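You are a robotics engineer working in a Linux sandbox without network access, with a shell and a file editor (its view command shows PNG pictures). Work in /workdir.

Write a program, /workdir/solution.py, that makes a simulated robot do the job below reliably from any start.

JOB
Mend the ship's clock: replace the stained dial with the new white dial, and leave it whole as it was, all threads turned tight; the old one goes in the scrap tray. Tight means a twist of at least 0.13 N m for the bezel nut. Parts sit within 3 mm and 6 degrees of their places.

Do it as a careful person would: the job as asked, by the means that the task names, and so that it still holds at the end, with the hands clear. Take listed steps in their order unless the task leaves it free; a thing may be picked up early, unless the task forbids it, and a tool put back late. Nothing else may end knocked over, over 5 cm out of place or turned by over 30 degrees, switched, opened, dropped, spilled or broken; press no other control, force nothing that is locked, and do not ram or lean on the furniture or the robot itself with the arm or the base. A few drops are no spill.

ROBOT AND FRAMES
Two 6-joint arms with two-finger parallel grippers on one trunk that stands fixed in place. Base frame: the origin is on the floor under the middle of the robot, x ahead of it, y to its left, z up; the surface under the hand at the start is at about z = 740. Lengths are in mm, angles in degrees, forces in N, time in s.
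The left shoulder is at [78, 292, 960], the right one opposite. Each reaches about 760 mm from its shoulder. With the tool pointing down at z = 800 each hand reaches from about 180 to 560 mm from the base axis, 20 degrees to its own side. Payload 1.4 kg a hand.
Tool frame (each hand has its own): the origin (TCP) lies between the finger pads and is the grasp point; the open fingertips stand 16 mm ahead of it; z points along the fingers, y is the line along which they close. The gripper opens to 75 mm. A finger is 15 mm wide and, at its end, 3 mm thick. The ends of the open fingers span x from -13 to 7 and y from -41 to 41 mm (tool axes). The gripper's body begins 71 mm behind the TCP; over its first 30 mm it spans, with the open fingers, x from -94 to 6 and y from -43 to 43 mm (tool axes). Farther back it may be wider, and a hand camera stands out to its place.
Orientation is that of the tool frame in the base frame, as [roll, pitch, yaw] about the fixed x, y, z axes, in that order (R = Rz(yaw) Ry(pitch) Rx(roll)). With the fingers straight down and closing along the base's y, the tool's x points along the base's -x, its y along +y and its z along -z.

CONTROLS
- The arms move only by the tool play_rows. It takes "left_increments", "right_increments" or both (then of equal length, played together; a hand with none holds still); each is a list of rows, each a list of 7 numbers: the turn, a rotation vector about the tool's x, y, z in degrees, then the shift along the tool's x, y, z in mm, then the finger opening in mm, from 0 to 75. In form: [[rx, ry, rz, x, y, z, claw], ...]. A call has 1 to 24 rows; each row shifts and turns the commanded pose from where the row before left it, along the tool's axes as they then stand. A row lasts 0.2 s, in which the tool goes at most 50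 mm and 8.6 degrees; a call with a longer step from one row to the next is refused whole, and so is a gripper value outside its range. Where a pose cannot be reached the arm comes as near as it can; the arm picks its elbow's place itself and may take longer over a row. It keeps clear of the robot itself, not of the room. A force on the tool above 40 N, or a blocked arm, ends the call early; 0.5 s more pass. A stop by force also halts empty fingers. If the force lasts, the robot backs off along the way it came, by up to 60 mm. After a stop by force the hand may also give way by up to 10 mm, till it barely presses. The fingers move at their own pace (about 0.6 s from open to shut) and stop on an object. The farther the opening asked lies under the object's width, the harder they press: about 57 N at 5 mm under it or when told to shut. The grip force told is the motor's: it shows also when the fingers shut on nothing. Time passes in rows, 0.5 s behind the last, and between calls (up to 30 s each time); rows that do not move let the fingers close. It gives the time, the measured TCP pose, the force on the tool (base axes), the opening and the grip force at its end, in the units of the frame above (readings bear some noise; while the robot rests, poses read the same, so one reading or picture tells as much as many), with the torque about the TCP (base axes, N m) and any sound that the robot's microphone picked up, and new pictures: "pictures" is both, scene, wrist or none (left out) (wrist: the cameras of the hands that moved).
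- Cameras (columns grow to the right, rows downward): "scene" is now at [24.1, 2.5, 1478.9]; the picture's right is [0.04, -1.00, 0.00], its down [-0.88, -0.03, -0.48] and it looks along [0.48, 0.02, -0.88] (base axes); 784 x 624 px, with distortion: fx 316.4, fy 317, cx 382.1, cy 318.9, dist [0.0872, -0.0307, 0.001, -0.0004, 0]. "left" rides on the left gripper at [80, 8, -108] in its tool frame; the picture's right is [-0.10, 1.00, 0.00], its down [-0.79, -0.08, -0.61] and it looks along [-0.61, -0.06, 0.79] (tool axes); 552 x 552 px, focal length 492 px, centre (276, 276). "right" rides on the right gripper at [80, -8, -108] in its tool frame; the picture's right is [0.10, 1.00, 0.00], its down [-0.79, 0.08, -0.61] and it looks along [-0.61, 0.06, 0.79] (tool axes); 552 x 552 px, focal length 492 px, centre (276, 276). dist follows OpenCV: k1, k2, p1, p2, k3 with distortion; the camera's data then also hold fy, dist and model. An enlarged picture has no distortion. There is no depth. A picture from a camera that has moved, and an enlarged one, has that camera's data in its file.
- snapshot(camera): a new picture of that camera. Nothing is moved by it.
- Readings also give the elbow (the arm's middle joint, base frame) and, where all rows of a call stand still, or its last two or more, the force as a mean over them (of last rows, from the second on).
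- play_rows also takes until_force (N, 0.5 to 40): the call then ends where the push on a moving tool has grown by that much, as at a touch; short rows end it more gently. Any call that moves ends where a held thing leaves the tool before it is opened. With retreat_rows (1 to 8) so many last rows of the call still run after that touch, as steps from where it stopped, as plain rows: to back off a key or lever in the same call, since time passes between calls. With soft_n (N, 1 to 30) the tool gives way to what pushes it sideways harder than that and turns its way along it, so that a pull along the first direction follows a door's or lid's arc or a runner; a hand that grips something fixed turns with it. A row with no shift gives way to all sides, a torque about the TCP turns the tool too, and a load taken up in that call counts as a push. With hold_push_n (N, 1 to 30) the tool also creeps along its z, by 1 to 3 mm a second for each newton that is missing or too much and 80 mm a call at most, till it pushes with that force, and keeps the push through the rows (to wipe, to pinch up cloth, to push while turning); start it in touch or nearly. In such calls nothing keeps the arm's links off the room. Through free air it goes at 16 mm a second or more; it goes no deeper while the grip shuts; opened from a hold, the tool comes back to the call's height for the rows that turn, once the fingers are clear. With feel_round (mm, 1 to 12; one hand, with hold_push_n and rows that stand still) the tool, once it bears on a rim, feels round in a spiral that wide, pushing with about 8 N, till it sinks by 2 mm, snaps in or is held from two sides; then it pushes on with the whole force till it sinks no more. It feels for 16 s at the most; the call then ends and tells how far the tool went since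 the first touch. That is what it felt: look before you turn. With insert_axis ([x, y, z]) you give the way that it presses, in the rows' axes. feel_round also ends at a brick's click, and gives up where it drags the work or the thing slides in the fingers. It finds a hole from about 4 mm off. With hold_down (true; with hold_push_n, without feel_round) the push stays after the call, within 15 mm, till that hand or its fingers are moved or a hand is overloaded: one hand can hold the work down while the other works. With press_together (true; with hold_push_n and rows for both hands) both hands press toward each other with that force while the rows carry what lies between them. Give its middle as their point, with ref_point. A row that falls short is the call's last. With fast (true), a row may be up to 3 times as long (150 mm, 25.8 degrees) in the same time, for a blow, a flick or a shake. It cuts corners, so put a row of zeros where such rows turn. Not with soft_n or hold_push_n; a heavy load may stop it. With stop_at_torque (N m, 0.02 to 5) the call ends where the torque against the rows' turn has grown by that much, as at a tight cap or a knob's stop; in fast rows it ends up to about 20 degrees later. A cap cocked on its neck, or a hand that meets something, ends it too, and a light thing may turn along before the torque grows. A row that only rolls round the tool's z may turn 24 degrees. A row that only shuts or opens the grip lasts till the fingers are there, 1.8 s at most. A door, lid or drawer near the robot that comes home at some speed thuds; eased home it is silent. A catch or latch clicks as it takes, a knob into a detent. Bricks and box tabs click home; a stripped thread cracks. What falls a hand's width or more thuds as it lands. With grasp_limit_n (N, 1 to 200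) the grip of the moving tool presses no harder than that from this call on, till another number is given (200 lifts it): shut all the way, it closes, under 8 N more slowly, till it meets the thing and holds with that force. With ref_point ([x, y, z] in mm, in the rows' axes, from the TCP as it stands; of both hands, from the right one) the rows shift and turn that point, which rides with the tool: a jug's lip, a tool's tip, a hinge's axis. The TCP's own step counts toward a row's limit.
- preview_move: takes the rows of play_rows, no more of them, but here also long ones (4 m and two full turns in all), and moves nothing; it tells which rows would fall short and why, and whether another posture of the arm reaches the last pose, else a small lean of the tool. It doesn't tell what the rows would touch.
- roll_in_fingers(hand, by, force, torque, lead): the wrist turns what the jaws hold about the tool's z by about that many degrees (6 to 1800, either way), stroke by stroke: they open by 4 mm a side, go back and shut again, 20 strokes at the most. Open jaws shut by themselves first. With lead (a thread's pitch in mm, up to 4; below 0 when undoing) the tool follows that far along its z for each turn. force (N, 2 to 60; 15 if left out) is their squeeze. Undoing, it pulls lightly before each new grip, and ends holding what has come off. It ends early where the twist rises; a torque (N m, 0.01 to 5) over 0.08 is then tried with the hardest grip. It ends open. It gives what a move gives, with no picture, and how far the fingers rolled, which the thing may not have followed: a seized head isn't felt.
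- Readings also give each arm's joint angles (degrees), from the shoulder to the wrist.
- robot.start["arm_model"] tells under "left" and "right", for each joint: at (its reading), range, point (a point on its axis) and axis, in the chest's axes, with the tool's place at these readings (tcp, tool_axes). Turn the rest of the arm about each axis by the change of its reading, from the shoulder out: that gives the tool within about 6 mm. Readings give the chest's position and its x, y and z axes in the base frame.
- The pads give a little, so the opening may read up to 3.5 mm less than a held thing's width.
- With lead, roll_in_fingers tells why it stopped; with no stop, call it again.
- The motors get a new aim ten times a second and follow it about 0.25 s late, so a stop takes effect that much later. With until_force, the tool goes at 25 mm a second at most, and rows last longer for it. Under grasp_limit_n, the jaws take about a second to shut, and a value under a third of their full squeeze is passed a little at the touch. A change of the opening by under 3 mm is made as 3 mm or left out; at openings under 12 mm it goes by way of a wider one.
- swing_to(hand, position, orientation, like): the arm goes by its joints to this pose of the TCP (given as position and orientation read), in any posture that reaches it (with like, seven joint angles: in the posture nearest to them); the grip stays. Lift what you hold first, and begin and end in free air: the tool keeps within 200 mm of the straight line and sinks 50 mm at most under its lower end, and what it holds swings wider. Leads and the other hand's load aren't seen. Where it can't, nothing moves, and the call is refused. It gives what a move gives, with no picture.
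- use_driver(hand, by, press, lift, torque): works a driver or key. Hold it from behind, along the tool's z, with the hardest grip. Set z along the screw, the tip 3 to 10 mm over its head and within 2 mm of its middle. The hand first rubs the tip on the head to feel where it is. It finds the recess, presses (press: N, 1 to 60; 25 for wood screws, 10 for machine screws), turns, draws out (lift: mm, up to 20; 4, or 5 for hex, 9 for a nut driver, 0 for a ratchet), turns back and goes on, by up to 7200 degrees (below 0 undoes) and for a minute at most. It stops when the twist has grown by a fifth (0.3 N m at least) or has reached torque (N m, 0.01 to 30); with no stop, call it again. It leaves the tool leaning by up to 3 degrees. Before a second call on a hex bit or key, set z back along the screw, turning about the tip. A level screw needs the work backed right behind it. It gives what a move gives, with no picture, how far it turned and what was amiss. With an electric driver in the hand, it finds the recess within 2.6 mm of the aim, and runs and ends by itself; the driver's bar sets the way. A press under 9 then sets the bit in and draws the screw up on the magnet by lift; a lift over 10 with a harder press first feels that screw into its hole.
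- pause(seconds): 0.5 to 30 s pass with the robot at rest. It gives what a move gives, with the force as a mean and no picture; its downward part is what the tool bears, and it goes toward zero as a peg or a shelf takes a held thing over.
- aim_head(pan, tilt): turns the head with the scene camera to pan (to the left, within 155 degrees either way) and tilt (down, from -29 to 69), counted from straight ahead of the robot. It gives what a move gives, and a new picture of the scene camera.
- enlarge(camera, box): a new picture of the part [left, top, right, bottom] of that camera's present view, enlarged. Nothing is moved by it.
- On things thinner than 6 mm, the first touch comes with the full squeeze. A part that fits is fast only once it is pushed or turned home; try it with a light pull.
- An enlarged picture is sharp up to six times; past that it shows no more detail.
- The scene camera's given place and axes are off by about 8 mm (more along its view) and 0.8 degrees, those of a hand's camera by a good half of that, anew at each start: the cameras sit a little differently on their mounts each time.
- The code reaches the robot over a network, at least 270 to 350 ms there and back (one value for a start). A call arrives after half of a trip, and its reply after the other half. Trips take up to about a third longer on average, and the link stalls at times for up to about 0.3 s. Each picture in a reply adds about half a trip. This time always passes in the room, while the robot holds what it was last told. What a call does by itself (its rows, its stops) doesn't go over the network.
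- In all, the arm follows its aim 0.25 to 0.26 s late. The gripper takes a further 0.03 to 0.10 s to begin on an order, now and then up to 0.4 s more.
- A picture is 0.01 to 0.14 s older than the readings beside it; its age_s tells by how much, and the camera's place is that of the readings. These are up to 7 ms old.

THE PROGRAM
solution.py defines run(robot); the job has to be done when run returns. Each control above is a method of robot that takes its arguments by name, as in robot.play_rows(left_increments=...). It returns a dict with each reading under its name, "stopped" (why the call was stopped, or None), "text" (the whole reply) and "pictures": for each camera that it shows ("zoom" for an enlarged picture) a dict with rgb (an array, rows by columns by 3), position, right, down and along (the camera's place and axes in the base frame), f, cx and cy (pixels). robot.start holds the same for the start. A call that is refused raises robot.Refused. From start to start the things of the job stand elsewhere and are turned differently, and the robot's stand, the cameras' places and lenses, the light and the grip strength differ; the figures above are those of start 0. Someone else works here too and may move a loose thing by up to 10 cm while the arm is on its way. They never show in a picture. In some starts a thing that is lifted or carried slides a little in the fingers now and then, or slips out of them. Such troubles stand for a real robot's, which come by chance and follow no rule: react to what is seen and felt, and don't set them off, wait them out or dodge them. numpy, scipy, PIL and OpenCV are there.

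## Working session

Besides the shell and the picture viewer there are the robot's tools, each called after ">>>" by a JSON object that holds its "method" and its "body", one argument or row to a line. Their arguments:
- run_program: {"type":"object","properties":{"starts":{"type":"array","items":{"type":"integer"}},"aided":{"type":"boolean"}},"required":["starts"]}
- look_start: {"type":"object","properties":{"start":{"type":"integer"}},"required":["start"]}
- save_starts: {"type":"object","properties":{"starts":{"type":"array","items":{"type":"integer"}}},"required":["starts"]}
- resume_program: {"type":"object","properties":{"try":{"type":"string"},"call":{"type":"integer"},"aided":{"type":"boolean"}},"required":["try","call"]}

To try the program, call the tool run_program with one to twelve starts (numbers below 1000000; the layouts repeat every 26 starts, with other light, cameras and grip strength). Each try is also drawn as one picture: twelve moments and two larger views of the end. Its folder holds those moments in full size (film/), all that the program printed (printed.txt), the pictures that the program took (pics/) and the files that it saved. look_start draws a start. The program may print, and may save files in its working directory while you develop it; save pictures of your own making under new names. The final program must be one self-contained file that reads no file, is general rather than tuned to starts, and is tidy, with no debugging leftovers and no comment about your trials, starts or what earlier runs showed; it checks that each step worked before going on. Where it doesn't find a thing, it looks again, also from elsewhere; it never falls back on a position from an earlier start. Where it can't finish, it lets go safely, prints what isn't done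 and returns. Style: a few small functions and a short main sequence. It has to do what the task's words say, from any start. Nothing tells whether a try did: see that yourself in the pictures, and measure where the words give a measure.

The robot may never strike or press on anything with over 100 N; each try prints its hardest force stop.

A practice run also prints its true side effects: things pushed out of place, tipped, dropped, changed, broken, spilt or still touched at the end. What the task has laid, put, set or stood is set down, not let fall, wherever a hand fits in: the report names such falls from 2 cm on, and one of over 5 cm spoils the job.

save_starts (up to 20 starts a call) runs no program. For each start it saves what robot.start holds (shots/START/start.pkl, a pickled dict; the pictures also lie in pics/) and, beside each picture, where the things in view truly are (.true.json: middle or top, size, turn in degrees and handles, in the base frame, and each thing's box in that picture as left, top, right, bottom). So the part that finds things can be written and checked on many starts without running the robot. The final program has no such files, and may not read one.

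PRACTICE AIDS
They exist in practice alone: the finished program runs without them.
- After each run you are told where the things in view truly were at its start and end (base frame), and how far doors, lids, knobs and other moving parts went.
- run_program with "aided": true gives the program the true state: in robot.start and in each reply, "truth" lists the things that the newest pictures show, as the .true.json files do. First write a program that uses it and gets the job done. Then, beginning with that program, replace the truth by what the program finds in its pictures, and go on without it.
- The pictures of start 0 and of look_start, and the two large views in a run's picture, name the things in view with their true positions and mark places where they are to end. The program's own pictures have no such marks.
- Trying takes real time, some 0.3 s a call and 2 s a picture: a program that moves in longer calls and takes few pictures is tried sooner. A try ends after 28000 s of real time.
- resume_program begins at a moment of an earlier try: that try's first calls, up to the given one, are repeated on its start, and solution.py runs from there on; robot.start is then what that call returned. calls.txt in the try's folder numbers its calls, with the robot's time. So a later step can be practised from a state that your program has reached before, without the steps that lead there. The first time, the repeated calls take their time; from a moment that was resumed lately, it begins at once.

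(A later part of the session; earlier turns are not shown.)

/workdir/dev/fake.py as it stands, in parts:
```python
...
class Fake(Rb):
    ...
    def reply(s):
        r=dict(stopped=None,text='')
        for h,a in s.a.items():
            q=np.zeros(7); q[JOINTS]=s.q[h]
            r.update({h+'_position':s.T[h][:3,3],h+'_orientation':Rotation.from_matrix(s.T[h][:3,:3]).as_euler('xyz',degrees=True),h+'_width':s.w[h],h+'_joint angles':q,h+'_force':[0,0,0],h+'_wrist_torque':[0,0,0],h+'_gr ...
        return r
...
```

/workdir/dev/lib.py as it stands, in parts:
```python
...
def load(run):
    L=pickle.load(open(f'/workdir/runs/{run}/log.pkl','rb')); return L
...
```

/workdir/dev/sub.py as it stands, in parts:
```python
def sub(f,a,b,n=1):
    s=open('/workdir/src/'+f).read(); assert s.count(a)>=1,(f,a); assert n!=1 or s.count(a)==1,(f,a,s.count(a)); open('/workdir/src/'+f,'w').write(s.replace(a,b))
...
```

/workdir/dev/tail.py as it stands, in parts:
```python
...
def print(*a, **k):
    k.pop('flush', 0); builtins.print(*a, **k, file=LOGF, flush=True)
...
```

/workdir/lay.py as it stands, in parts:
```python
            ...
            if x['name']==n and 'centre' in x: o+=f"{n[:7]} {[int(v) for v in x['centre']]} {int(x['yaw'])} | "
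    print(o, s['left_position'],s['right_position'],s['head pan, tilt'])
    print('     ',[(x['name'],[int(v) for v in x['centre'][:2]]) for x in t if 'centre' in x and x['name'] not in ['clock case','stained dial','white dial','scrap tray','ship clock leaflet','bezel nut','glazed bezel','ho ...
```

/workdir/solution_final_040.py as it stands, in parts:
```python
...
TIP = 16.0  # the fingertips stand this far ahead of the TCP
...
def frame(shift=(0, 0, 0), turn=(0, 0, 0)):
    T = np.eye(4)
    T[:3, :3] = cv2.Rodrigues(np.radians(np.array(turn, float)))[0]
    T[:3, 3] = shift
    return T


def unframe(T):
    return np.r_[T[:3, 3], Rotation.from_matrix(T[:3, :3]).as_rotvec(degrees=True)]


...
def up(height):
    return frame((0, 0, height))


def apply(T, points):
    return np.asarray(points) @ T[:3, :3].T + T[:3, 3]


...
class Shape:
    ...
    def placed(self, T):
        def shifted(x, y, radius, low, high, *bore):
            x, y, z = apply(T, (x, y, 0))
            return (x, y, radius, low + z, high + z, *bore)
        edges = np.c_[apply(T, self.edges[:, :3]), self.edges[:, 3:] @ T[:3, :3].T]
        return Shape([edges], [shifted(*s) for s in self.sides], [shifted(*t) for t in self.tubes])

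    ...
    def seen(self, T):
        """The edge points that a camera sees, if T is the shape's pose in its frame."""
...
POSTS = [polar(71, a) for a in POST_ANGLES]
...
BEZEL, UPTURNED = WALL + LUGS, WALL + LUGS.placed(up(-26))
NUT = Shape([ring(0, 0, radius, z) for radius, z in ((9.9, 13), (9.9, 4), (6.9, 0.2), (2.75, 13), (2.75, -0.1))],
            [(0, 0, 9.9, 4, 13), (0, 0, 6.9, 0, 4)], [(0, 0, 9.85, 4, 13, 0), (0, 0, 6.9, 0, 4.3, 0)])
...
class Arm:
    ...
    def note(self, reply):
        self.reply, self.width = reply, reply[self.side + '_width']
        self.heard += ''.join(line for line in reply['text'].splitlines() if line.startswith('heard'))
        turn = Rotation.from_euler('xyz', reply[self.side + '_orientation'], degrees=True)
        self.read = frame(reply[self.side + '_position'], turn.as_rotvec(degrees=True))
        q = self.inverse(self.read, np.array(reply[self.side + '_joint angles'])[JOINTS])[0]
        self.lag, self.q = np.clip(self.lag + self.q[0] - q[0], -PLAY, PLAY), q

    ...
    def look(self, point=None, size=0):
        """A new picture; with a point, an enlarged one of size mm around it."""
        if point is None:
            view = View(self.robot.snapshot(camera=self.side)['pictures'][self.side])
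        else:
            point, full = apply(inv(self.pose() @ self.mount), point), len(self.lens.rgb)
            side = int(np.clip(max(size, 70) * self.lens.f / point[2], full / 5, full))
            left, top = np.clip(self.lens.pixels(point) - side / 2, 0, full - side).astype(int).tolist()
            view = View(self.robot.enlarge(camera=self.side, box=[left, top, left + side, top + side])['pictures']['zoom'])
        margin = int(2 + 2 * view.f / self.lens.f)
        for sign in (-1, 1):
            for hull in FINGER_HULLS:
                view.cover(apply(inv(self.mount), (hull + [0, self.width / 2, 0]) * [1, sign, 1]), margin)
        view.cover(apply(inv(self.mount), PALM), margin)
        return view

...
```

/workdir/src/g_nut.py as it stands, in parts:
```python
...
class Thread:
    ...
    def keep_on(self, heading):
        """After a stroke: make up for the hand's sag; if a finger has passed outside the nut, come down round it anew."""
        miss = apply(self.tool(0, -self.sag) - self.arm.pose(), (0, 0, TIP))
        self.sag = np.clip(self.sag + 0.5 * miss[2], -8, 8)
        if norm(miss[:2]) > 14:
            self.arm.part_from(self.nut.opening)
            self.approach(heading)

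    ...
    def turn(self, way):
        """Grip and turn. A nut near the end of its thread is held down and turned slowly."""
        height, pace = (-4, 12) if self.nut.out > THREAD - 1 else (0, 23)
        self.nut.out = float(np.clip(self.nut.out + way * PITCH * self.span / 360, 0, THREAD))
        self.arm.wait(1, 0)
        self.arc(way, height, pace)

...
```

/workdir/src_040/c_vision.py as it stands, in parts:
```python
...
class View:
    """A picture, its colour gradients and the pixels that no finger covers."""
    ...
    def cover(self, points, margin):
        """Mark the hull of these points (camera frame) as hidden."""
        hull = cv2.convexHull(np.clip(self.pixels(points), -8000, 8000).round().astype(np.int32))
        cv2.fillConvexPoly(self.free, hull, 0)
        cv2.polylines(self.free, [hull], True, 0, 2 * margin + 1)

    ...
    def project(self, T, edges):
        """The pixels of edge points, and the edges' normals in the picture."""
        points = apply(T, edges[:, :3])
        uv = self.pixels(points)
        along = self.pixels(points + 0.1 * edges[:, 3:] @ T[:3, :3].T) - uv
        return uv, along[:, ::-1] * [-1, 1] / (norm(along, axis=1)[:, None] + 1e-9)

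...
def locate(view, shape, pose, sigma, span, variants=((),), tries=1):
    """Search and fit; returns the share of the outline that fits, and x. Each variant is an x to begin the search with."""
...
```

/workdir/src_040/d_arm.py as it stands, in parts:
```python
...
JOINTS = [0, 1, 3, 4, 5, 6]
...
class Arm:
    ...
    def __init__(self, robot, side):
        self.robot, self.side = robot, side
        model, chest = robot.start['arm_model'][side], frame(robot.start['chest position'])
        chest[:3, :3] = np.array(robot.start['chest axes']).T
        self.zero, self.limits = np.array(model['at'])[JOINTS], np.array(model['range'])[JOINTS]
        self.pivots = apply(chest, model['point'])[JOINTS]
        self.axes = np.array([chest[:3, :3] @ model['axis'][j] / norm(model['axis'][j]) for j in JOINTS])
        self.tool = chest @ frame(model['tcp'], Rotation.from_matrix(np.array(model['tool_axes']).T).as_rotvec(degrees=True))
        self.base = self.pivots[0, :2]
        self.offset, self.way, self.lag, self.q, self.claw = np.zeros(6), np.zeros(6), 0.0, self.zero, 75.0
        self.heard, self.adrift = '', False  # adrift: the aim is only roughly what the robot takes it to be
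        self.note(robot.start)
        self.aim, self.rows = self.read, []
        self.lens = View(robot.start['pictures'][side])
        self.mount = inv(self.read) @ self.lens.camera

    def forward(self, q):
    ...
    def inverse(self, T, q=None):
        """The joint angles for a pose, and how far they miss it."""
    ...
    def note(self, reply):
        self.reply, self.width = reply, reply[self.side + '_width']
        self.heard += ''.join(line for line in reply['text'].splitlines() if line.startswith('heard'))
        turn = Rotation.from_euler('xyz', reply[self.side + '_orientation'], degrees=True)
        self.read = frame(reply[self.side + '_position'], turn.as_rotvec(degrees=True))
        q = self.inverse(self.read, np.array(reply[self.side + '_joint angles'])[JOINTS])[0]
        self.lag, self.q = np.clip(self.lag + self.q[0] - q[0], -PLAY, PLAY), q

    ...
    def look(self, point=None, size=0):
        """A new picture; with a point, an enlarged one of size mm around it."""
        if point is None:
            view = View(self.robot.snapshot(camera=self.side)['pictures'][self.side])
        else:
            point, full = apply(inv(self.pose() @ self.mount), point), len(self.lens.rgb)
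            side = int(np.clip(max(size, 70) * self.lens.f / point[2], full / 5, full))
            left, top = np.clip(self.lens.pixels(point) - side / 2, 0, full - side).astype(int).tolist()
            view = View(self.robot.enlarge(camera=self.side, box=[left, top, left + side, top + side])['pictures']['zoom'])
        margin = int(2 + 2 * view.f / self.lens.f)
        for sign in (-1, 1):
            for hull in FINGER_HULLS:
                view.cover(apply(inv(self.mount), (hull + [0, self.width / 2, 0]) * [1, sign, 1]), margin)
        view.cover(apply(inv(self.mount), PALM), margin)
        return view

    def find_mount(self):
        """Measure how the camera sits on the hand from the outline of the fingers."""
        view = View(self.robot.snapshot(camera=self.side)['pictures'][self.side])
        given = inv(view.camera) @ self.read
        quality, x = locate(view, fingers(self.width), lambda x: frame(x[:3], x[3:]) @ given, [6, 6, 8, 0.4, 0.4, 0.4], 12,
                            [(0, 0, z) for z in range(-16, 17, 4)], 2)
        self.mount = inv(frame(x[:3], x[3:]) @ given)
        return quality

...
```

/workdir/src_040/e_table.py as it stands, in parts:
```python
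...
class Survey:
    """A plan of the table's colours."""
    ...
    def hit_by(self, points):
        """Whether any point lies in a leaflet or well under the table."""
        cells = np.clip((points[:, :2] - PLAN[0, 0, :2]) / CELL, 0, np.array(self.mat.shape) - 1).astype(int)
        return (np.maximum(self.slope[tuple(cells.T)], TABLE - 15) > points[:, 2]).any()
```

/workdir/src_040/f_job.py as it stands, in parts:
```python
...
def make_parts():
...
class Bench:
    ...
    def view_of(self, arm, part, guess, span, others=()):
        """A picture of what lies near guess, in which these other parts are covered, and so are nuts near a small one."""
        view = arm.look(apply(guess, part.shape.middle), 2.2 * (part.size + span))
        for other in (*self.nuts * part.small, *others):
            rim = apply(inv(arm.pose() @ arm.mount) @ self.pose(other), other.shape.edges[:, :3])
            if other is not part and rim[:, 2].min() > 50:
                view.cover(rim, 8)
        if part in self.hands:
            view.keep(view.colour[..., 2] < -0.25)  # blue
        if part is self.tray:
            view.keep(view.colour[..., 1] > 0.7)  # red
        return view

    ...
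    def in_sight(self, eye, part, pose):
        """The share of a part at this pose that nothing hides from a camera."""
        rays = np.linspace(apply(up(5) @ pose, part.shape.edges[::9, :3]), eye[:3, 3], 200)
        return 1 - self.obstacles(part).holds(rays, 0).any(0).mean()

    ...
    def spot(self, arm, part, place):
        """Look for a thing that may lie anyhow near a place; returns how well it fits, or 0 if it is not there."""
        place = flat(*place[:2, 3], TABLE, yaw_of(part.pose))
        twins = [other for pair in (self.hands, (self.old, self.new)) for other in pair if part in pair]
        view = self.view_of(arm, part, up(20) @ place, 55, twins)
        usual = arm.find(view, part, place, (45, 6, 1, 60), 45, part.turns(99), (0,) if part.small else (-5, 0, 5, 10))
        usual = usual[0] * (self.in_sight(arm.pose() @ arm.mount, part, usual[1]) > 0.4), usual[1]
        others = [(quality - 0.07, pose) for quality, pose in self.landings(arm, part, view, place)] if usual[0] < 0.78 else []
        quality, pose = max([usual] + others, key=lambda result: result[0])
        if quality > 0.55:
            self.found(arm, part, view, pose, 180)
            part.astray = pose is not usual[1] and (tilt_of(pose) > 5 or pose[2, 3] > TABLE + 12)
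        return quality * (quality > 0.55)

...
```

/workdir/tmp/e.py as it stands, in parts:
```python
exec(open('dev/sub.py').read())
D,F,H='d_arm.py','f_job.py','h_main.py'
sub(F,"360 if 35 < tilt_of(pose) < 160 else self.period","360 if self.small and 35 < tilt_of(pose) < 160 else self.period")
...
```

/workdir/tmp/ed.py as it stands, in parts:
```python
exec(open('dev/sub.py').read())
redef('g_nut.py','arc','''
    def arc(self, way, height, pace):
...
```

View /workdir/tmp/a.png

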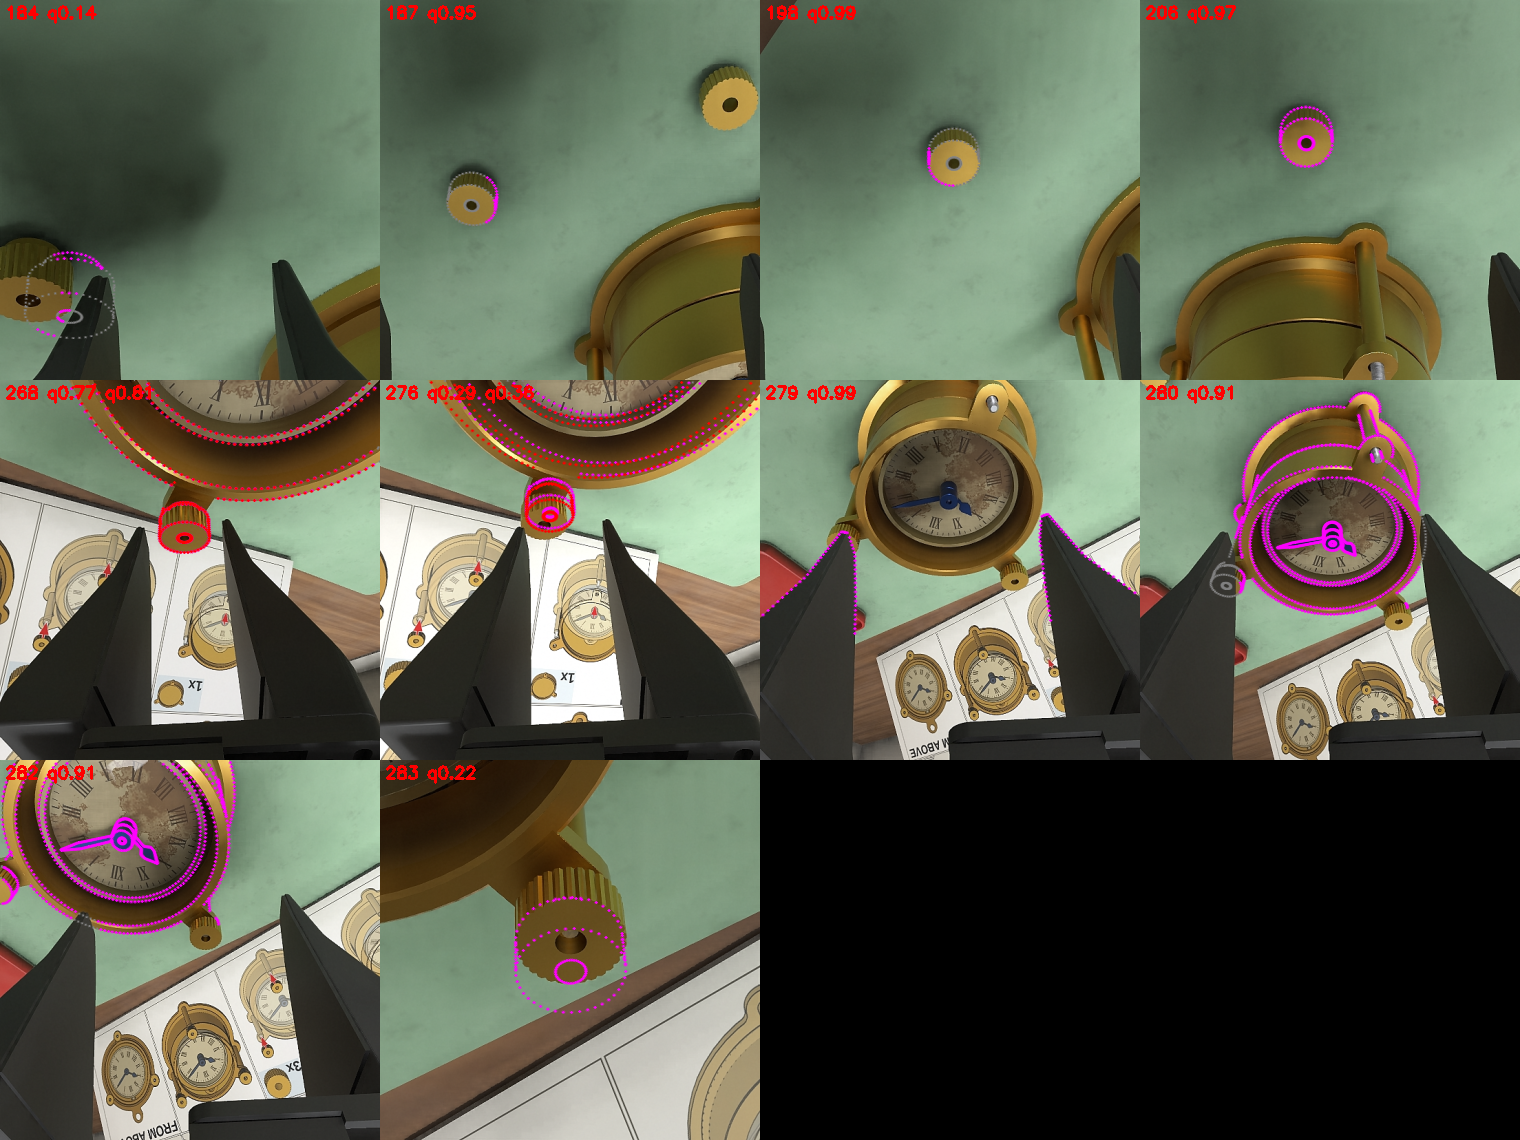

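```bash
cd /workdir && cat src/c_vision.py | sed -n 1,110p; cat dev/offline.py | head -30; python - <<'E'
import pickle,numpy as np,cv2
exec(open('solution_final_040.py').read())
np.set_printoptions(precision=2,suppress=True)
st,log,F=pickle.load(open('runs/046_start173/log.pkl','rb'))
f=[x for x in F if x['n']==282][0]; g=[x for x in F if x['n']==283][0]
print(unframe(inv(f['T'])@g['T0']), POSTS)
for n in (282,283):
    p=list(log[n-1][2]['pictures'].values())[0]; print(n,log[n-1][1],{k:np.round(v,3) for k,v in p.items() if k!='rgb'})
p=log[281][2]['pictures']['left']; v=View(dict(p,rgb=cv2.imdecode(p['rgb'],1)))
im=cv2.resize(v.rgb[...,::-1].copy(),None,fx=2,fy=2,interpolation=cv2.INTER_CUBIC)
for T,S,c in ((f['T'],BEZEL.placed(up(44)),(255,0,255)),(g['T0'],NUT,(0,0,255))):
    for u in v.project(T,S.seen(T))[0]: cv2.circle(im,tuple(int(x*2+.5) for x in u),1,c,-1)
cv2.imwrite('tmp/a.png',im[:900,:900])
E
```

```text
# ---------------------------------------------------------------- fitting outlines to pictures

class View:
    """A picture, its colour gradients and the pixels that no finger covers."""

    def __init__(self, picture):
        self.rgb, self.f = picture['rgb'], picture['f']
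        self.centre = np.array([picture['cx'], picture['cy']]) - 0.5
        self.camera = frame(picture['position'])
        axes = np.array([picture[k] for k in ('right', 'down', 'along')]).T
        self.camera[:3, :3] = Rotation.from_matrix(axes).as_matrix()
        r, g, b = cv2.split(np.log(cv2.GaussianBlur(self.rgb.astype(np.float32), (0, 0), 0.8) + 20))
        self.colour = np.dstack([(r + g + b) / 3, 2 * (r - g), 0.75 * (r + g - 2 * b)])
        self.gx = cv2.Sobel(self.colour, cv2.CV_32F, 1, 0) / 8
        self.gy = cv2.Sobel(self.colour, cv2.CV_32F, 0, 1) / 8
        self.free = np.ones(self.rgb.shape[:2], np.uint8)

    def pixels(self, points):
        return points[..., :2] / np.maximum(points[..., 2:], 1) * self.f + self.centre

    def cover(self, points, margin):
        """Mark the hull of these points (camera frame) as hidden."""
        hull = cv2.convexHull(np.clip(self.pixels(points), -8000, 8000).round().astype(np.int32))
        cv2.fillConvexPoly(self.free, hull, 0)
        cv2.polylines(self.free, [hull], True, 0, 2 * margin + 1)

    def keep(self, mask):
        """Drop the edges that do not border on a mask."""
        mask = cv2.dilate(mask.astype(np.uint8), np.ones((11, 11)))[..., None]
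        self.gx, self.gy = self.gx * mask, self.gy * mask

    def shows(self, uv):
        height, width = self.free.shape
        col, row = np.clip(uv, 0, [width - 1, height - 1]).astype(int).T
        return (uv > 3).all(1) & (uv < [width - 4, height - 4]).all(1) & (self.free[row, col] > 0)

    def project(self, T, edges):
        """The pixels of edge points, and the edges' normals in the picture."""
        points = apply(T, edges[:, :3])
        uv = self.pixels(points)
        along = self.pixels(points + 0.1 * edges[:, 3:] @ T[:3, :3].T) - uv
        return uv, along[:, ::-1] * [-1, 1] / (norm(along, axis=1)[:, None] + 1e-9)

    def match(self, uv, normals, reach):
        """How far along each normal the best edge lies, and how clear it is."""
        steps = np.arange(-2 * reach, 2 * reach + 1) / 2
        slope = 0
        for side in (-1.5, 0, 1.5):
            at = (uv + side * normals[:, ::-1] * [1, -1])[:, None] + normals[:, None] * steps[:, None]
            gx, gy = (cv2.remap(g, at.astype(np.float32), None, cv2.INTER_LINEAR) for g in (self.gx, self.gy))
            slope = slope + (gx * normals[:, None, :1] + gy * normals[:, None, 1:]) / 3
        g = norm(slope, axis=2)
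        peak = np.pad((g[:, 1:-1] >= g[:, 2:]) & (g[:, 1:-1] > g[:, :-2]), ((0, 0), (1, 1)))
        k = np.argmax(peak * g / (g + 0.08) * np.exp(-0.5 * (steps / (0.6 * reach)) ** 2), 1).clip(1, len(steps) - 2)
        i = np.arange(len(k))
        a, b, c = g[i, k - 1], g[i, k], g[i, k + 1]
        offset = steps[k] + 0.25 * np.clip((a - c) / np.minimum(a - 2 * b + c, -1e-6), -1, 1)
        return offset, peak[i, k] * b ** 2 / (b ** 2 + 0.03 ** 2)


def search(view, shape, guesses, span):
    """Slide each guessed pose (camera frame) over the picture by up to span mm; returns scores and poses."""
    depth = apply(guesses[0], shape.middle)[2]
    span = span * view.f / depth
    step = int(np.clip(span / 25 + 1.5, 2, 5))
    total = np.sqrt((view.gx ** 2 + view.gy ** 2).sum(2)) + 1e-6
    maps = []
    for cos, sin in polar(1, np.arange(8) * 22.5).T.astype(np.float32):
        g = norm(view.gx * cos + view.gy * sin, axis=2)
        m = cv2.dilate((g / total) ** 6 * g / (g + 0.04), np.ones((2 * step - 1,) * 2))
        maps.append(np.pad(np.where(view.free, cv2.GaussianBlur(m, (0, 0), 0.6 * step), 0.3), 1, constant_values=0.3))
    maps, shifts, found = np.array(maps, np.float32), np.arange(-int(span / step), span / step + 0.1).astype(int) * step, []
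    for T in guesses:
        edges = shape.seen(T)
        uv, normals = view.project(T, edges[::len(edges) // 400 + 1])
        way = np.round(bearing(normals.T) / 22.5).astype(int) % 8
        cols, rows = (np.clip(uv[:, [k]].round().astype(int) + 1 + shifts, 0, maps.shape[2 - k] - 1) for k in (0, 1))
        score = maps[way[:, None, None], rows[:, :, None], cols[:, None, :]].mean(0)
        row, col = np.unravel_index(score.argmax(), score.shape)
        found.append((score.max(), frame(np.array([shifts[col], shifts[row], 0]) * depth / view.f) @ T))
    return found


def fit(view, shape, pose, sigma, x, T):
    """From x and T on, find the x (0 give or take sigma) for which pose(x) lays the shape on the picture's edges.

    Returns how clear an edge each visible point of the outline has under it, and x.
    """
    prior = np.diag(np.array(sigma, float) ** -2)
    for reach in (0, 0, 8, 6, 4, 3, 2, 2):
        edges = shape.seen(T)
        edges = edges[view.shows(view.project(T, edges)[0])]
        if len(edges) < 12:
            return np.zeros(1), x
        uv, normals = view.project(T, edges)
        offset, weight = view.match(uv, normals, reach) if reach else (0, np.ones(len(uv)))
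        here, *moved = (((view.pixels(apply(pose(x + d), edges[:, :3])) - uv) * normals).sum(1)
                        for d in np.vstack([0 * x, 1e-3 * np.eye(len(x))]))
        J, step = (np.array(moved) - here).T / 1e-3, 0 * x
        for _ in range(6):
            miss = offset - here - J @ step
            w = weight / (1 + (miss / (0.2 * reach + 0.2)) ** 2) ** 2 / 3 if reach else weight
            step = np.linalg.solve(J.T @ (J * w[:, None]) + prior, J.T @ (w * (offset - here)) - prior @ x)
        x = x + step
        T = pose(x)
    return weight * (abs(miss) < 1.3), x


def locate(view, shape, pose, sigma, span, variants=((),), tries=1):
    """Search and fit; returns the share of the outline that fits, and x. Each variant is an x to begin the search with."""
exec(open('dev/lib.py').read())
import time
S=pickle.load(open('tmp/scenes.pkl','rb'))
class Rb:
    def __init__(s,k): s.k=k; s.start=pickle.load(open(f'shots/{k}/start.pkl','rb'))
    def aim_head(s,**k): pass
    def enlarge(s,**k):
        p=pic(S[s.k][0]); K=np.array([[p['f'],0,p['cx']-.5],[0,p['fy'],p['cy']-.5],[0,0,1]]); l,t,r,b=k['box']; z=784/(r-l)
        K2=np.array([[p['f']*z,0,(p['cx']-l)*z-.5],[0,p['f']*z,(p['cy']-t)*z-.5],[0,0,1]])
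        m=cv2.initUndistortRectifyMap(K,np.array(p['dist']),None,K2,(784,int((b-t)*z)),cv2.CV_32FC1)
        return dict(pictures=dict(zoom=dict(p,rgb=cv2.remap(p['rgb'],*m,cv2.INTER_CUBIC),f=K2[0,0],cx=K2[0,2]+.5,cy=K2[1,2]+.5)))
Bench.retire=lambda s,but=None:None; Bench.meet=lambda s,*a:s.clock
def bench(k):
    b=Bench(Rb(k)); b.begin(0,55); return b
if __name__=='__main__':
  ims=[]
  for k in sorted(S):
    t0=time.time(); b=bench(k); T={x['name']:x for x in S[k][2] if 'centre' in x}; c=np.mean([x['centre'] for x in S[k][2] if x['name']=='bezel nut'],0)
    print(k,'clock',b.clock[:2,3]-c[:2],'%.1f'%wrap(yaw_of(b.clock)-T['clock case']['yaw']),'dial',b.new.pose[:2,3]-T['white dial']['centre'][:2],'tray',b.tray.pose[:2,3]-T['scrap tray']['centre'][:2],'%.1f'%((yaw_of(b.tray.pose)-T['scrap tray']['yaw']+45)%90-45),'%.1fs'%(time.time()-t0))
    t=b.table; im=np.dstack([t.leaflets*150+t.white*100,t.mat*120+t.brass*250+t.white*100,t.red*255+t.brass*200+t.things*50]).astype(np.uint8)[::-1,::-1]; ims.append(cv2.resize(im,None,fx=.66,fy=.66,interpolation=cv2.INTER_AREA))
  while len(ims)%5: ims.append(ims[0]*0)
  cv2.imwrite('tmp/a.png',np.vstack([np.hstack(ims[i:i+5]) for i in range(0,len(ims),5)]))
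[-61.49  35.5   76.     0.    -0.    -0.  ] [array([61.49, 35.5 ]), array([-61.49,  35.5 ]), array([ -0., -71.])]
282 {'camera': 'left'} {'position': array([425.2, 162.6, 995.8]), 'right': array([ 0.55,  0.84, -0.  ]), 'down': array([ 0.58, -0.38,  0.72]), 'along': array([ 0.6 , -0.39, -0.7 ]), 'f': np.float64(492.2), 'cx': np.float64(276.0), 'cy': np.float64(276.0), 'age_s': np.float64(0.048)}
283 {'camera': 'left', 'box': [217, 168, 376, 327]} {'position': array([425.9, 162.4, 996.9]), 'right': array([0.55, 0.84, 0.  ]), 'down': array([ 0.58, -0.38,  0.72]), 'along': array([ 0.6 , -0.4 , -0.69]), 'f': np.float64(1708.9), 'cx': np.float64(204.8), 'cy': np.float64(374.9), 'age_s': np.float64(0.036)}
```

View /workdir/tmp/a.png

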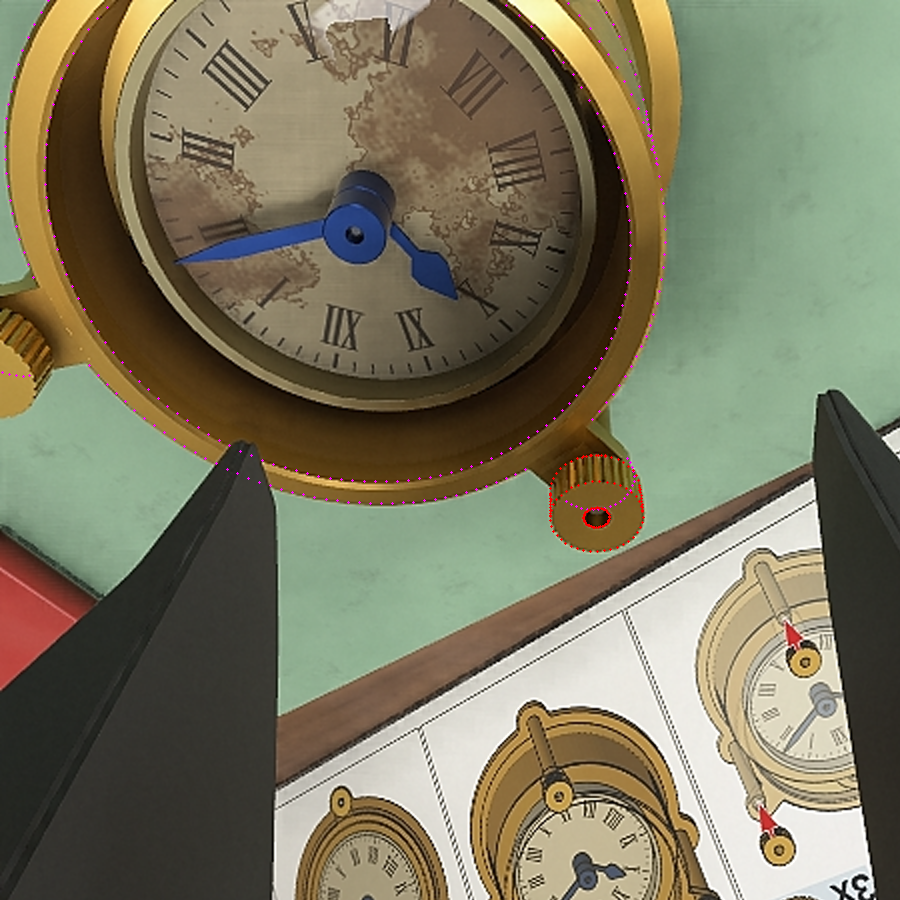

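```bash
cd /workdir && python - <<'E'
import pickle,numpy as np,cv2,glob
exec(open('solution_final_040.py').read())
np.set_printoptions(precision=2,suppress=True,linewidth=200)
def pose(r,s): return frame(r[s+'_position'],Rotation.from_euler('xyz',r[s+'_orientation'],degrees=True).as_rotvec(degrees=True))
def cam(p):
    T=frame(p['position']); T[:3,:3]=Rotation.from_matrix(np.array([p[k] for k in('right','down','along')]).T).as_matrix(); return T
st,log,F=pickle.load(open('runs/046_start173/log.pkl','rb'))
print([k for k in log[281][2]], repr(log[281][2]['text'][:200]))
print([k for k in log[282][2]], repr(log[282][2]['text'][:200]))
rows=[]
for r in sorted(glob.glob('runs/046_*')+glob.glob('runs/039_*')+glob.glob('runs/03[45]_*')):
    try: st,log,F=pickle.load(open(r+'/log.pkl','rb'))
    except Exception as e: continue
    M={s:inv(pose(st,s))@cam(st['pictures'][s]) for s in('left','right')}
    last=st;k=0
    for n,(name,kw,rep) in enumerate(log,1):
        if 'left_position' in rep and name not in('snapshot','enlarge'): last=rep;k=0;continue
        s=kw.get('camera')
        if s in M:
            k+=1
            C=cam(list(rep['pictures'].values())[0]); D=inv(pose(last,s)@M[s])@C
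            rows.append((norm(apply(D,(0,0,150))-(0,0,150)),norm(unframe(D)[3:]),k,r[5:],n,round(last[s+'_joint angles'][3])))
d=np.array([x[:3] for x in rows]); print(len(d))
for k in (1,2): print(k,(d[:,2]==k).sum(),np.percentile(d[d[:,2]==k,0],[50,90,99,99.8,100]))
for x in sorted(rows,reverse=True)[:22]: print('%.1f mm %.2f deg'%x[:2],*x[2:])
E
```

```text
['stopped', 'text', 'taken', 'truth', 'pictures'] 'taken'
['stopped', 'text', '3.47 times; it has an f, cx and cy of its own', 'truth', 'pictures'] '3.47 times; it has an f, cx and cy of its own'
6256
1 5016 [0.77 1.68 2.62 3.57 7.76]
2 1240 [0.76 1.47 2.23 3.36 5.47]
7.8 mm 0.92 deg 1 046_start173 63 46
5.5 mm 0.82 deg 1 046_start173 307 38
5.5 mm 0.72 deg 2 039_start69 375 42
5.1 mm 0.78 deg 1 046_start173 268 41
4.9 mm 0.62 deg 1 039_start69 374 42
4.4 mm 0.39 deg 1 039_start69 56 46
4.4 mm 0.63 deg 1 046_start173 78 46
4.1 mm 0.44 deg 1 039_start69 51 46
4.0 mm 0.32 deg 1 034_start90 65 89
4.0 mm 0.69 deg 1 046_start173 293 38
3.6 mm 0.26 deg 1 034_start80 92 100
3.6 mm 0.46 deg 1 034_start98 31 47
3.6 mm 0.30 deg 2 046_start150 180 44
3.5 mm 0.60 deg 2 046_start173 283 36
3.5 mm 0.29 deg 1 046_start150 179 44
3.3 mm 0.06 deg 1 046_start150 31 43
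3.3 mm 0.65 deg 1 046_start173 320 37
3.3 mm 0.42 deg 1 034_start81 159 37
3.2 mm 0.52 deg 1 034_start90 82 95
3.2 mm 0.21 deg 1 035_start81 17 57
3.2 mm 0.41 deg 2 046_start173 280 71
3.1 mm 0.39 deg 1 046_start173 297 72
```

```bash
cd /workdir && python - <<'E'
import pickle,numpy as np,cv2,glob
exec(open('solution_final_040.py').read())
np.set_printoptions(precision=2,suppress=True,linewidth=200)
def pose(r,s): return frame(r[s+'_position'],Rotation.from_euler('xyz',r[s+'_orientation'],degrees=True).as_rotvec(degrees=True))
def cam(p):
    T=frame(p['position']); T[:3,:3]=Rotation.from_matrix(np.array([p[k] for k in('right','down','along')]).T).as_matrix(); return T
A=[];Bb=[];meds=[]
for r in sorted(glob.glob('runs/046_*')+glob.glob('runs/039_*')+glob.glob('runs/03[45]_*')):
    try: st,log,F=pickle.load(open(r+'/log.pkl','rb'))
    except Exception as e: continue
    M={s:inv(pose(st,s))@cam(st['pictures'][s]) for s in('left','right')}
    last=st;prev=None;per={'left':[],'right':[]}
    for n,(name,kw,rep) in enumerate(log,1):
        if 'left_position' in rep: last=rep;prev=None;continue
        s=kw.get('camera')
        if s in M:
            T=cam(list(rep['pictures'].values())[0])@inv(M[s])
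            per[s].append(unframe(inv(pose(last,s)@up(TIP))@T@frame((0,0,TIP))) if 0 else unframe(inv(pose(last,s))@T))
            if prev is not None and prev[0]==s: Bb.append([*unframe(inv(prev[1])@T),last[s+'_joint angles'][3]])
            prev=(s,T)
    for s in per:
        if len(per[s])>15:
            m=np.median(per[s],0); meds.append(m); A+=list(np.array(per[s])-m)
A=np.array(A);Bb=np.array(Bb)
print('per-run median, rms',np.sqrt((np.array(meds)**2).mean(0)),'mean',np.mean(meds,0))
print('reading->picture about the median: shift',np.percentile(norm(A[:,:3],axis=1),[10,50,90,99,100]),'turn',np.percentile(norm(A[:,3:],axis=1),[10,50,90,99,100]))
print('picture->picture: shift',np.percentile(norm(Bb[:,:3],axis=1),[10,50,75,90,99,100]),'turn',np.percentile(norm(Bb[:,3:6],axis=1),[10,50,75,90,99,100]),len(Bb))
for lo,hi in((0,45),(45,60),(60,200)):
    b=Bb[(Bb[:,6]>=lo)&(Bb[:,6]<hi)]; print(lo,hi,len(b),np.percentile(norm(b[:,:3],axis=1),[50,90,99,100]))
st,log,F=pickle.load(open('runs/046_start173/log.pkl','rb'))
for n in (281,): print(log[n-1][1],log[n-1][2]['text'][:400])
E
```

```text
per-run median, rms [0.42 0.44 0.18 0.04 0.05 0.03] mean [-0.01  0.05 -0.01  0.    0.   -0.  ]
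reading->picture about the median: shift [0.2  0.52 1.42 2.24 7.45] turn [0.03 0.06 0.14 0.29 0.84]
picture->picture: shift [0.   0.01 0.1  0.12 0.63 2.76] turn [0.   0.   0.01 0.01 0.1  0.43] 1240
0 45 50 [0.01 0.13 1.42 2.19]
45 60 174 [0.01 0.12 0.82 1.1 ]
60 200 1016 [0.01 0.12 0.49 2.76]
{'left_increments': [[1.002596000015497e-07, -0.00011787028364883784, 1.2141295939281167e-06, -0.2759089367925185, -0.04675880711477021, -2.6417456567535282, 75.0], [0.0024357247429237553, -0.6631598447753415, 0.04408224212634373, -27.279224683711902, 12.699202607603922, -0.38657961710384825, 75.0], [-0.033144167645219186, -0.6670969466369475, 0.048220182927913996, -21.822969742291377, 13.964877097802457, 1.8145509029192226, 75.0], [-0.06890470050954814, -0.6696099670299533, 0.05256242516769927, -16.02473288642335, 14.79202106625894, 3.7609914693357496, 75.0], [4.903242313284907e-16, 1.1369363528754423e-15, 3.1274012778911492e-15, 0.0, 0.0, 0.0, 75.0], [0, 0, 0, 0, 0, 0, 75.0]]} time_s: 879.1
left_position: [502.9, 111.7, 899.7]
left_orientation: [-179.2, 7.9, 152.4]
left_force: [-8.9, 4.6, -2.2]
left_mean force: [-5.85, 2.3, -1.93]
left_wrist_torque: [0.01, -0.07, 0.06]
left_width: 75.0
left_grip_force: 0.0
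left_joint angles: [22.9, 58.1, 0.0, 35.6, 78.5, 88.5, -4.7]
left_elbow: [285.1, 204.9, 1099.9]
right_position: [282.1, -378.5, 1001.4]
right_orientation: [-179.3, -1
```

```bash
cd /workdir && python - <<'E'
exec(open('dev/sub.py').read())
sub('g_nut.py','norm(miss[:2]) > 14','norm(miss[:2]) > 12')
sub('d_arm.py','''        self.mount = inv(self.read) @ self.lens.camera
''','''        self.mount = self.given_mount = inv(self.read) @ self.lens.camera
''')
sub('d_arm.py','''        self.read = frame(reply[self.side + '_position'], turn.as_rotvec(degrees=True))
        q = self.inverse(self.read, np.array(reply[self.side + '_joint angles'])[JOINTS])[0]
        self.lag, self.q =''','''        self.note_pose(frame(reply[self.side + '_position'], turn.as_rotvec(degrees=True)),
                       np.array(reply[self.side + '_joint angles'])[JOINTS])

    def note_pose(self, read, like):
        self.read, q = read, self.inverse(read, like)[0]
        self.lag, self.q =''')
sub('d_arm.py','''        margin = int(2 + 2 * view.f / self.lens.f)
''','''        self.note_pose(view.camera @ inv(self.given_mount), self.q)  # the arm may have crept on since its last move
        margin = int(2 + 2 * view.f / self.lens.f)
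''')
sub('d_arm.py','''        given = inv(view.camera) @ self.read
''','''        given = inv(self.given_mount)
''')
sub('f_job.py','''                view.cover(rim, 8)
''','''                view.cover(rim, 35 if other in self.nuts and span > 25 else 8)
''')
sub('f_job.py','''        usual = usual[0] * (self.in_sight(arm.pose() @ arm.mount, part, usual[1]) > 0.4), usual[1]
''','''        printed = part.small and self.table.hit_by(usual[1][None, :3, 3] + (0, 0, 12))  # a leaflet shows such parts too
        usual = usual[0] * (not printed and self.in_sight(arm.pose() @ arm.mount, part, usual[1]) > 0.4), usual[1]
''')
E
diff -r src_040 src; cat src/[a-y]_*.py > tmp/new.py; python - <<'E'
import pickle,numpy as np,cv2
exec(open('tmp/new.py').read())
np.set_printoptions(precision=2,suppress=True)
st,log,F=pickle.load(open('runs/046_start173/log.pkl','rb'))
nut=make_parts()[-1]
for n in (187,198,206):
    f=[x for x in F if x['n']==n][0]; p=list(log[n-1][2]['pictures'].values())[0]
    for extra in (0,27):
        v=View(dict(p,rgb=cv2.imdecode(p['rgb'],1))); v.free=cv2.imdecode(f['free'],0)
        if extra:
            k,lab=cv2.connectedComponents(1-v.free)
            for j in range(1,k):
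                m=(lab==j)
                if 4000<m.sum()<14000: v.free[cv2.dilate(m.astype(np.uint8),cv2.getStructuringElement(cv2.MORPH_ELLIPSE,(55,55)))>0]=0
        q,x=locate(v,NUT,lambda x:f['T0']@frame(x[1:4],(*x[4:],0)),f['sigma'],45,[(0,0,0,0,0,0)],4)
        print(n,extra,round(q,2),x)
S=pickle.load(open('runs/046_start173/states.pkl','rb')); t=Survey.__new__(Survey); vars(t).update(S[max(S)][1]['table'])
for P in ([669,216,738],[635,105,744],[343,48,740],[375,150,741]): print(P,t.hit_by(np.array([P])+(0,0,12.)))
E
python ov.py 046_start173 3 400 293 307 330
```

```text
diff -r src_040/d_arm.py src/d_arm.py
36c36
<         self.mount = inv(self.read) @ self.lens.camera
---
>         self.mount = self.given_mount = inv(self.read) @ self.lens.camera
85,86c85,89
<         self.read = frame(reply[self.side + '_position'], turn.as_rotvec(degrees=True))
<         q = self.inverse(self.read, np.array(reply[self.side + '_joint angles'])[JOINTS])[0]
---
>         self.note_pose(frame(reply[self.side + '_position'], turn.as_rotvec(degrees=True)),
>                        np.array(reply[self.side + '_joint angles'])[JOINTS])
> 
>     def note_pose(self, read, like):
>         self.read, q = read, self.inverse(read, like)[0]
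248a252
>         self.note_pose(view.camera @ inv(self.given_mount), self.q)  # the arm may have crept on since its last move
259c263
<         given = inv(view.camera) @ self.read
---
>         given = inv(self.given_mount)
diff -r src_040/f_job.py src/f_job.py
187c187
<                 view.cover(rim, 8)
---
>                 view.cover(rim, 35 if other in self.nuts and span > 25 else 8)
251c251,252
<         usual = usual[0] * (self.in_sight(arm.pose() @ arm.mount, part, usual[1]) > 0.4), usual[1]
---
>         printed = part.small and self.table.hit_by(usual[1][None, :3, 3] + (0, 0, 12))  # a leaflet shows such parts too
>         usual = usual[0] * (not printed and self.in_sight(arm.pose() @ arm.mount, part, usual[1]) > 0.4), usual[1]
diff -r src_040/g_nut.py src/g_nut.py
28,31c28,34
<     def level(self):
<         """Aim higher or lower from now on, if the hand has left its height."""
<         miss = apply(self.tool(0, -self.sag) - self.arm.pose(), (0, 0, TIP))[2]
<         self.sag = np.clip(self.sag + 0.5 * miss, -8, 8)
---
>     def keep_on(self, heading):
>         """After a stroke: make up for the hand's sag; if a finger has passed outside the nut, come down round it anew."""
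>         miss = apply(self.tool(0, -self.sag) - self.arm.pose(), (0, 0, TIP))
>         self.sag = np.clip(self.sag + 0.5 * miss[2], -8, 8)
>         if norm(miss[:2]) > 12:
>             self.arm.part_from(self.nut.opening)
>             self.approach(heading)
83c86
<             self.level()
---
>             self.keep_on(self.ends[0])
96c99
<             self.level()
---
>             self.keep_on(self.ends[1])
187 0 0.95 [  0.   -24.19  40.11   0.62   0.11  -0.  ]
187 27 0.22 [  0.   -41.06 -51.71   1.84   0.02  -0.  ]
198 0 0.99 [ 0.   -1.6  -3.67  0.12 -0.09 -0.07]
198 27 0.0 [0. 0. 0. 0. 0. 0.]
206 0 0.97 [ 0.    4.77 10.62  0.87  0.02  0.18]
206 27 0.97 [ 0.    4.77 10.62  0.87  0.02  0.18]
[669, 216, 738] True
[635, 105, 744] False
[343, 48, 740] False
[375, 150, 741] False
```

View /workdir/tmp/a.png

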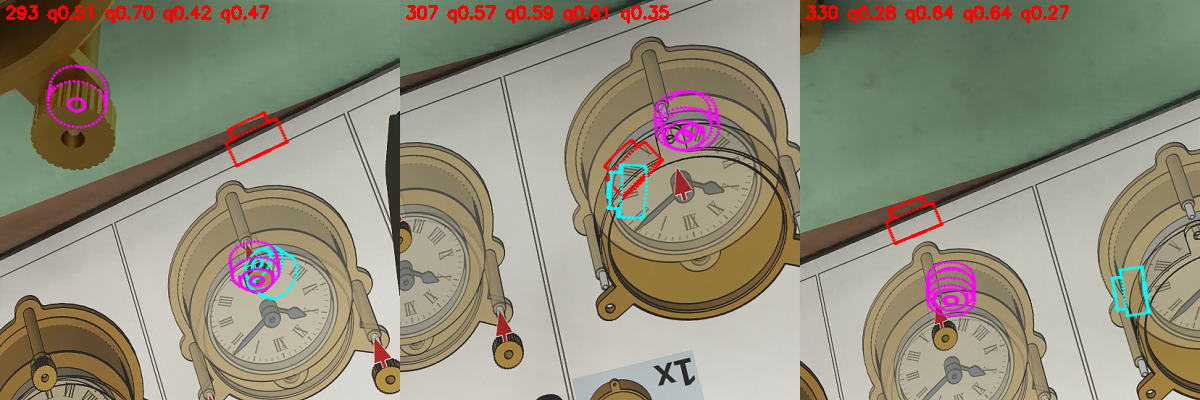

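```bash
cd /workdir && python - <<'E'
exec(open('dev/sub.py').read())
sub('f_job.py','self.table.hit_by(usual[1][None, :3, 3] + (0, 0, 12))  # a leaflet shows such parts too','self.table.hit_by(usual[1][None, :3, 3])  # a leaflet shows such parts too')
E
cat src/[a-y]_*.py > solution.py && cp solution.py solution_final_047.py && cp -r src src_047 && python -c "import ast;ast.parse(open('solution.py').read())" && sed -n 1,30p solution.py && grep -nE "open\(|pickle|truth|start[0-9]|debug|TODO" solution.py; awk '{ if (length>m) m=length } END {print m, NR}' solution.py
```

```text
"""Mend the ship's clock: take it apart, change the dial and build it up again.

The arms' readings are off by millimetres and degrees, so every part is found by fitting its
outline to a hand camera's picture, and each such fit also corrects the joint angles of that arm.
Poses are 4 x 4 matrices in the base frame; lengths are in mm, angles in degrees.
"""
import re
from functools import lru_cache
from itertools import chain, islice, product

import cv2
import numpy as np
from numpy.linalg import inv, norm
from scipy.ndimage import maximum_filter1d
from scipy.optimize import lsq_linear
from scipy.spatial.transform import Rotation

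TABLE = 740.0
TIP = 16.0  # the fingertips stand this far ahead of the TCP


class Trouble(Exception):
    """A step has not worked."""


# ---------------------------------------------------------------- poses

def frame(shift=(0, 0, 0), turn=(0, 0, 0)):
    T = np.eye(4)
    T[:3, :3] = cv2.Rodrigues(np.radians(np.array(turn, float)))[0]
139 1623
```

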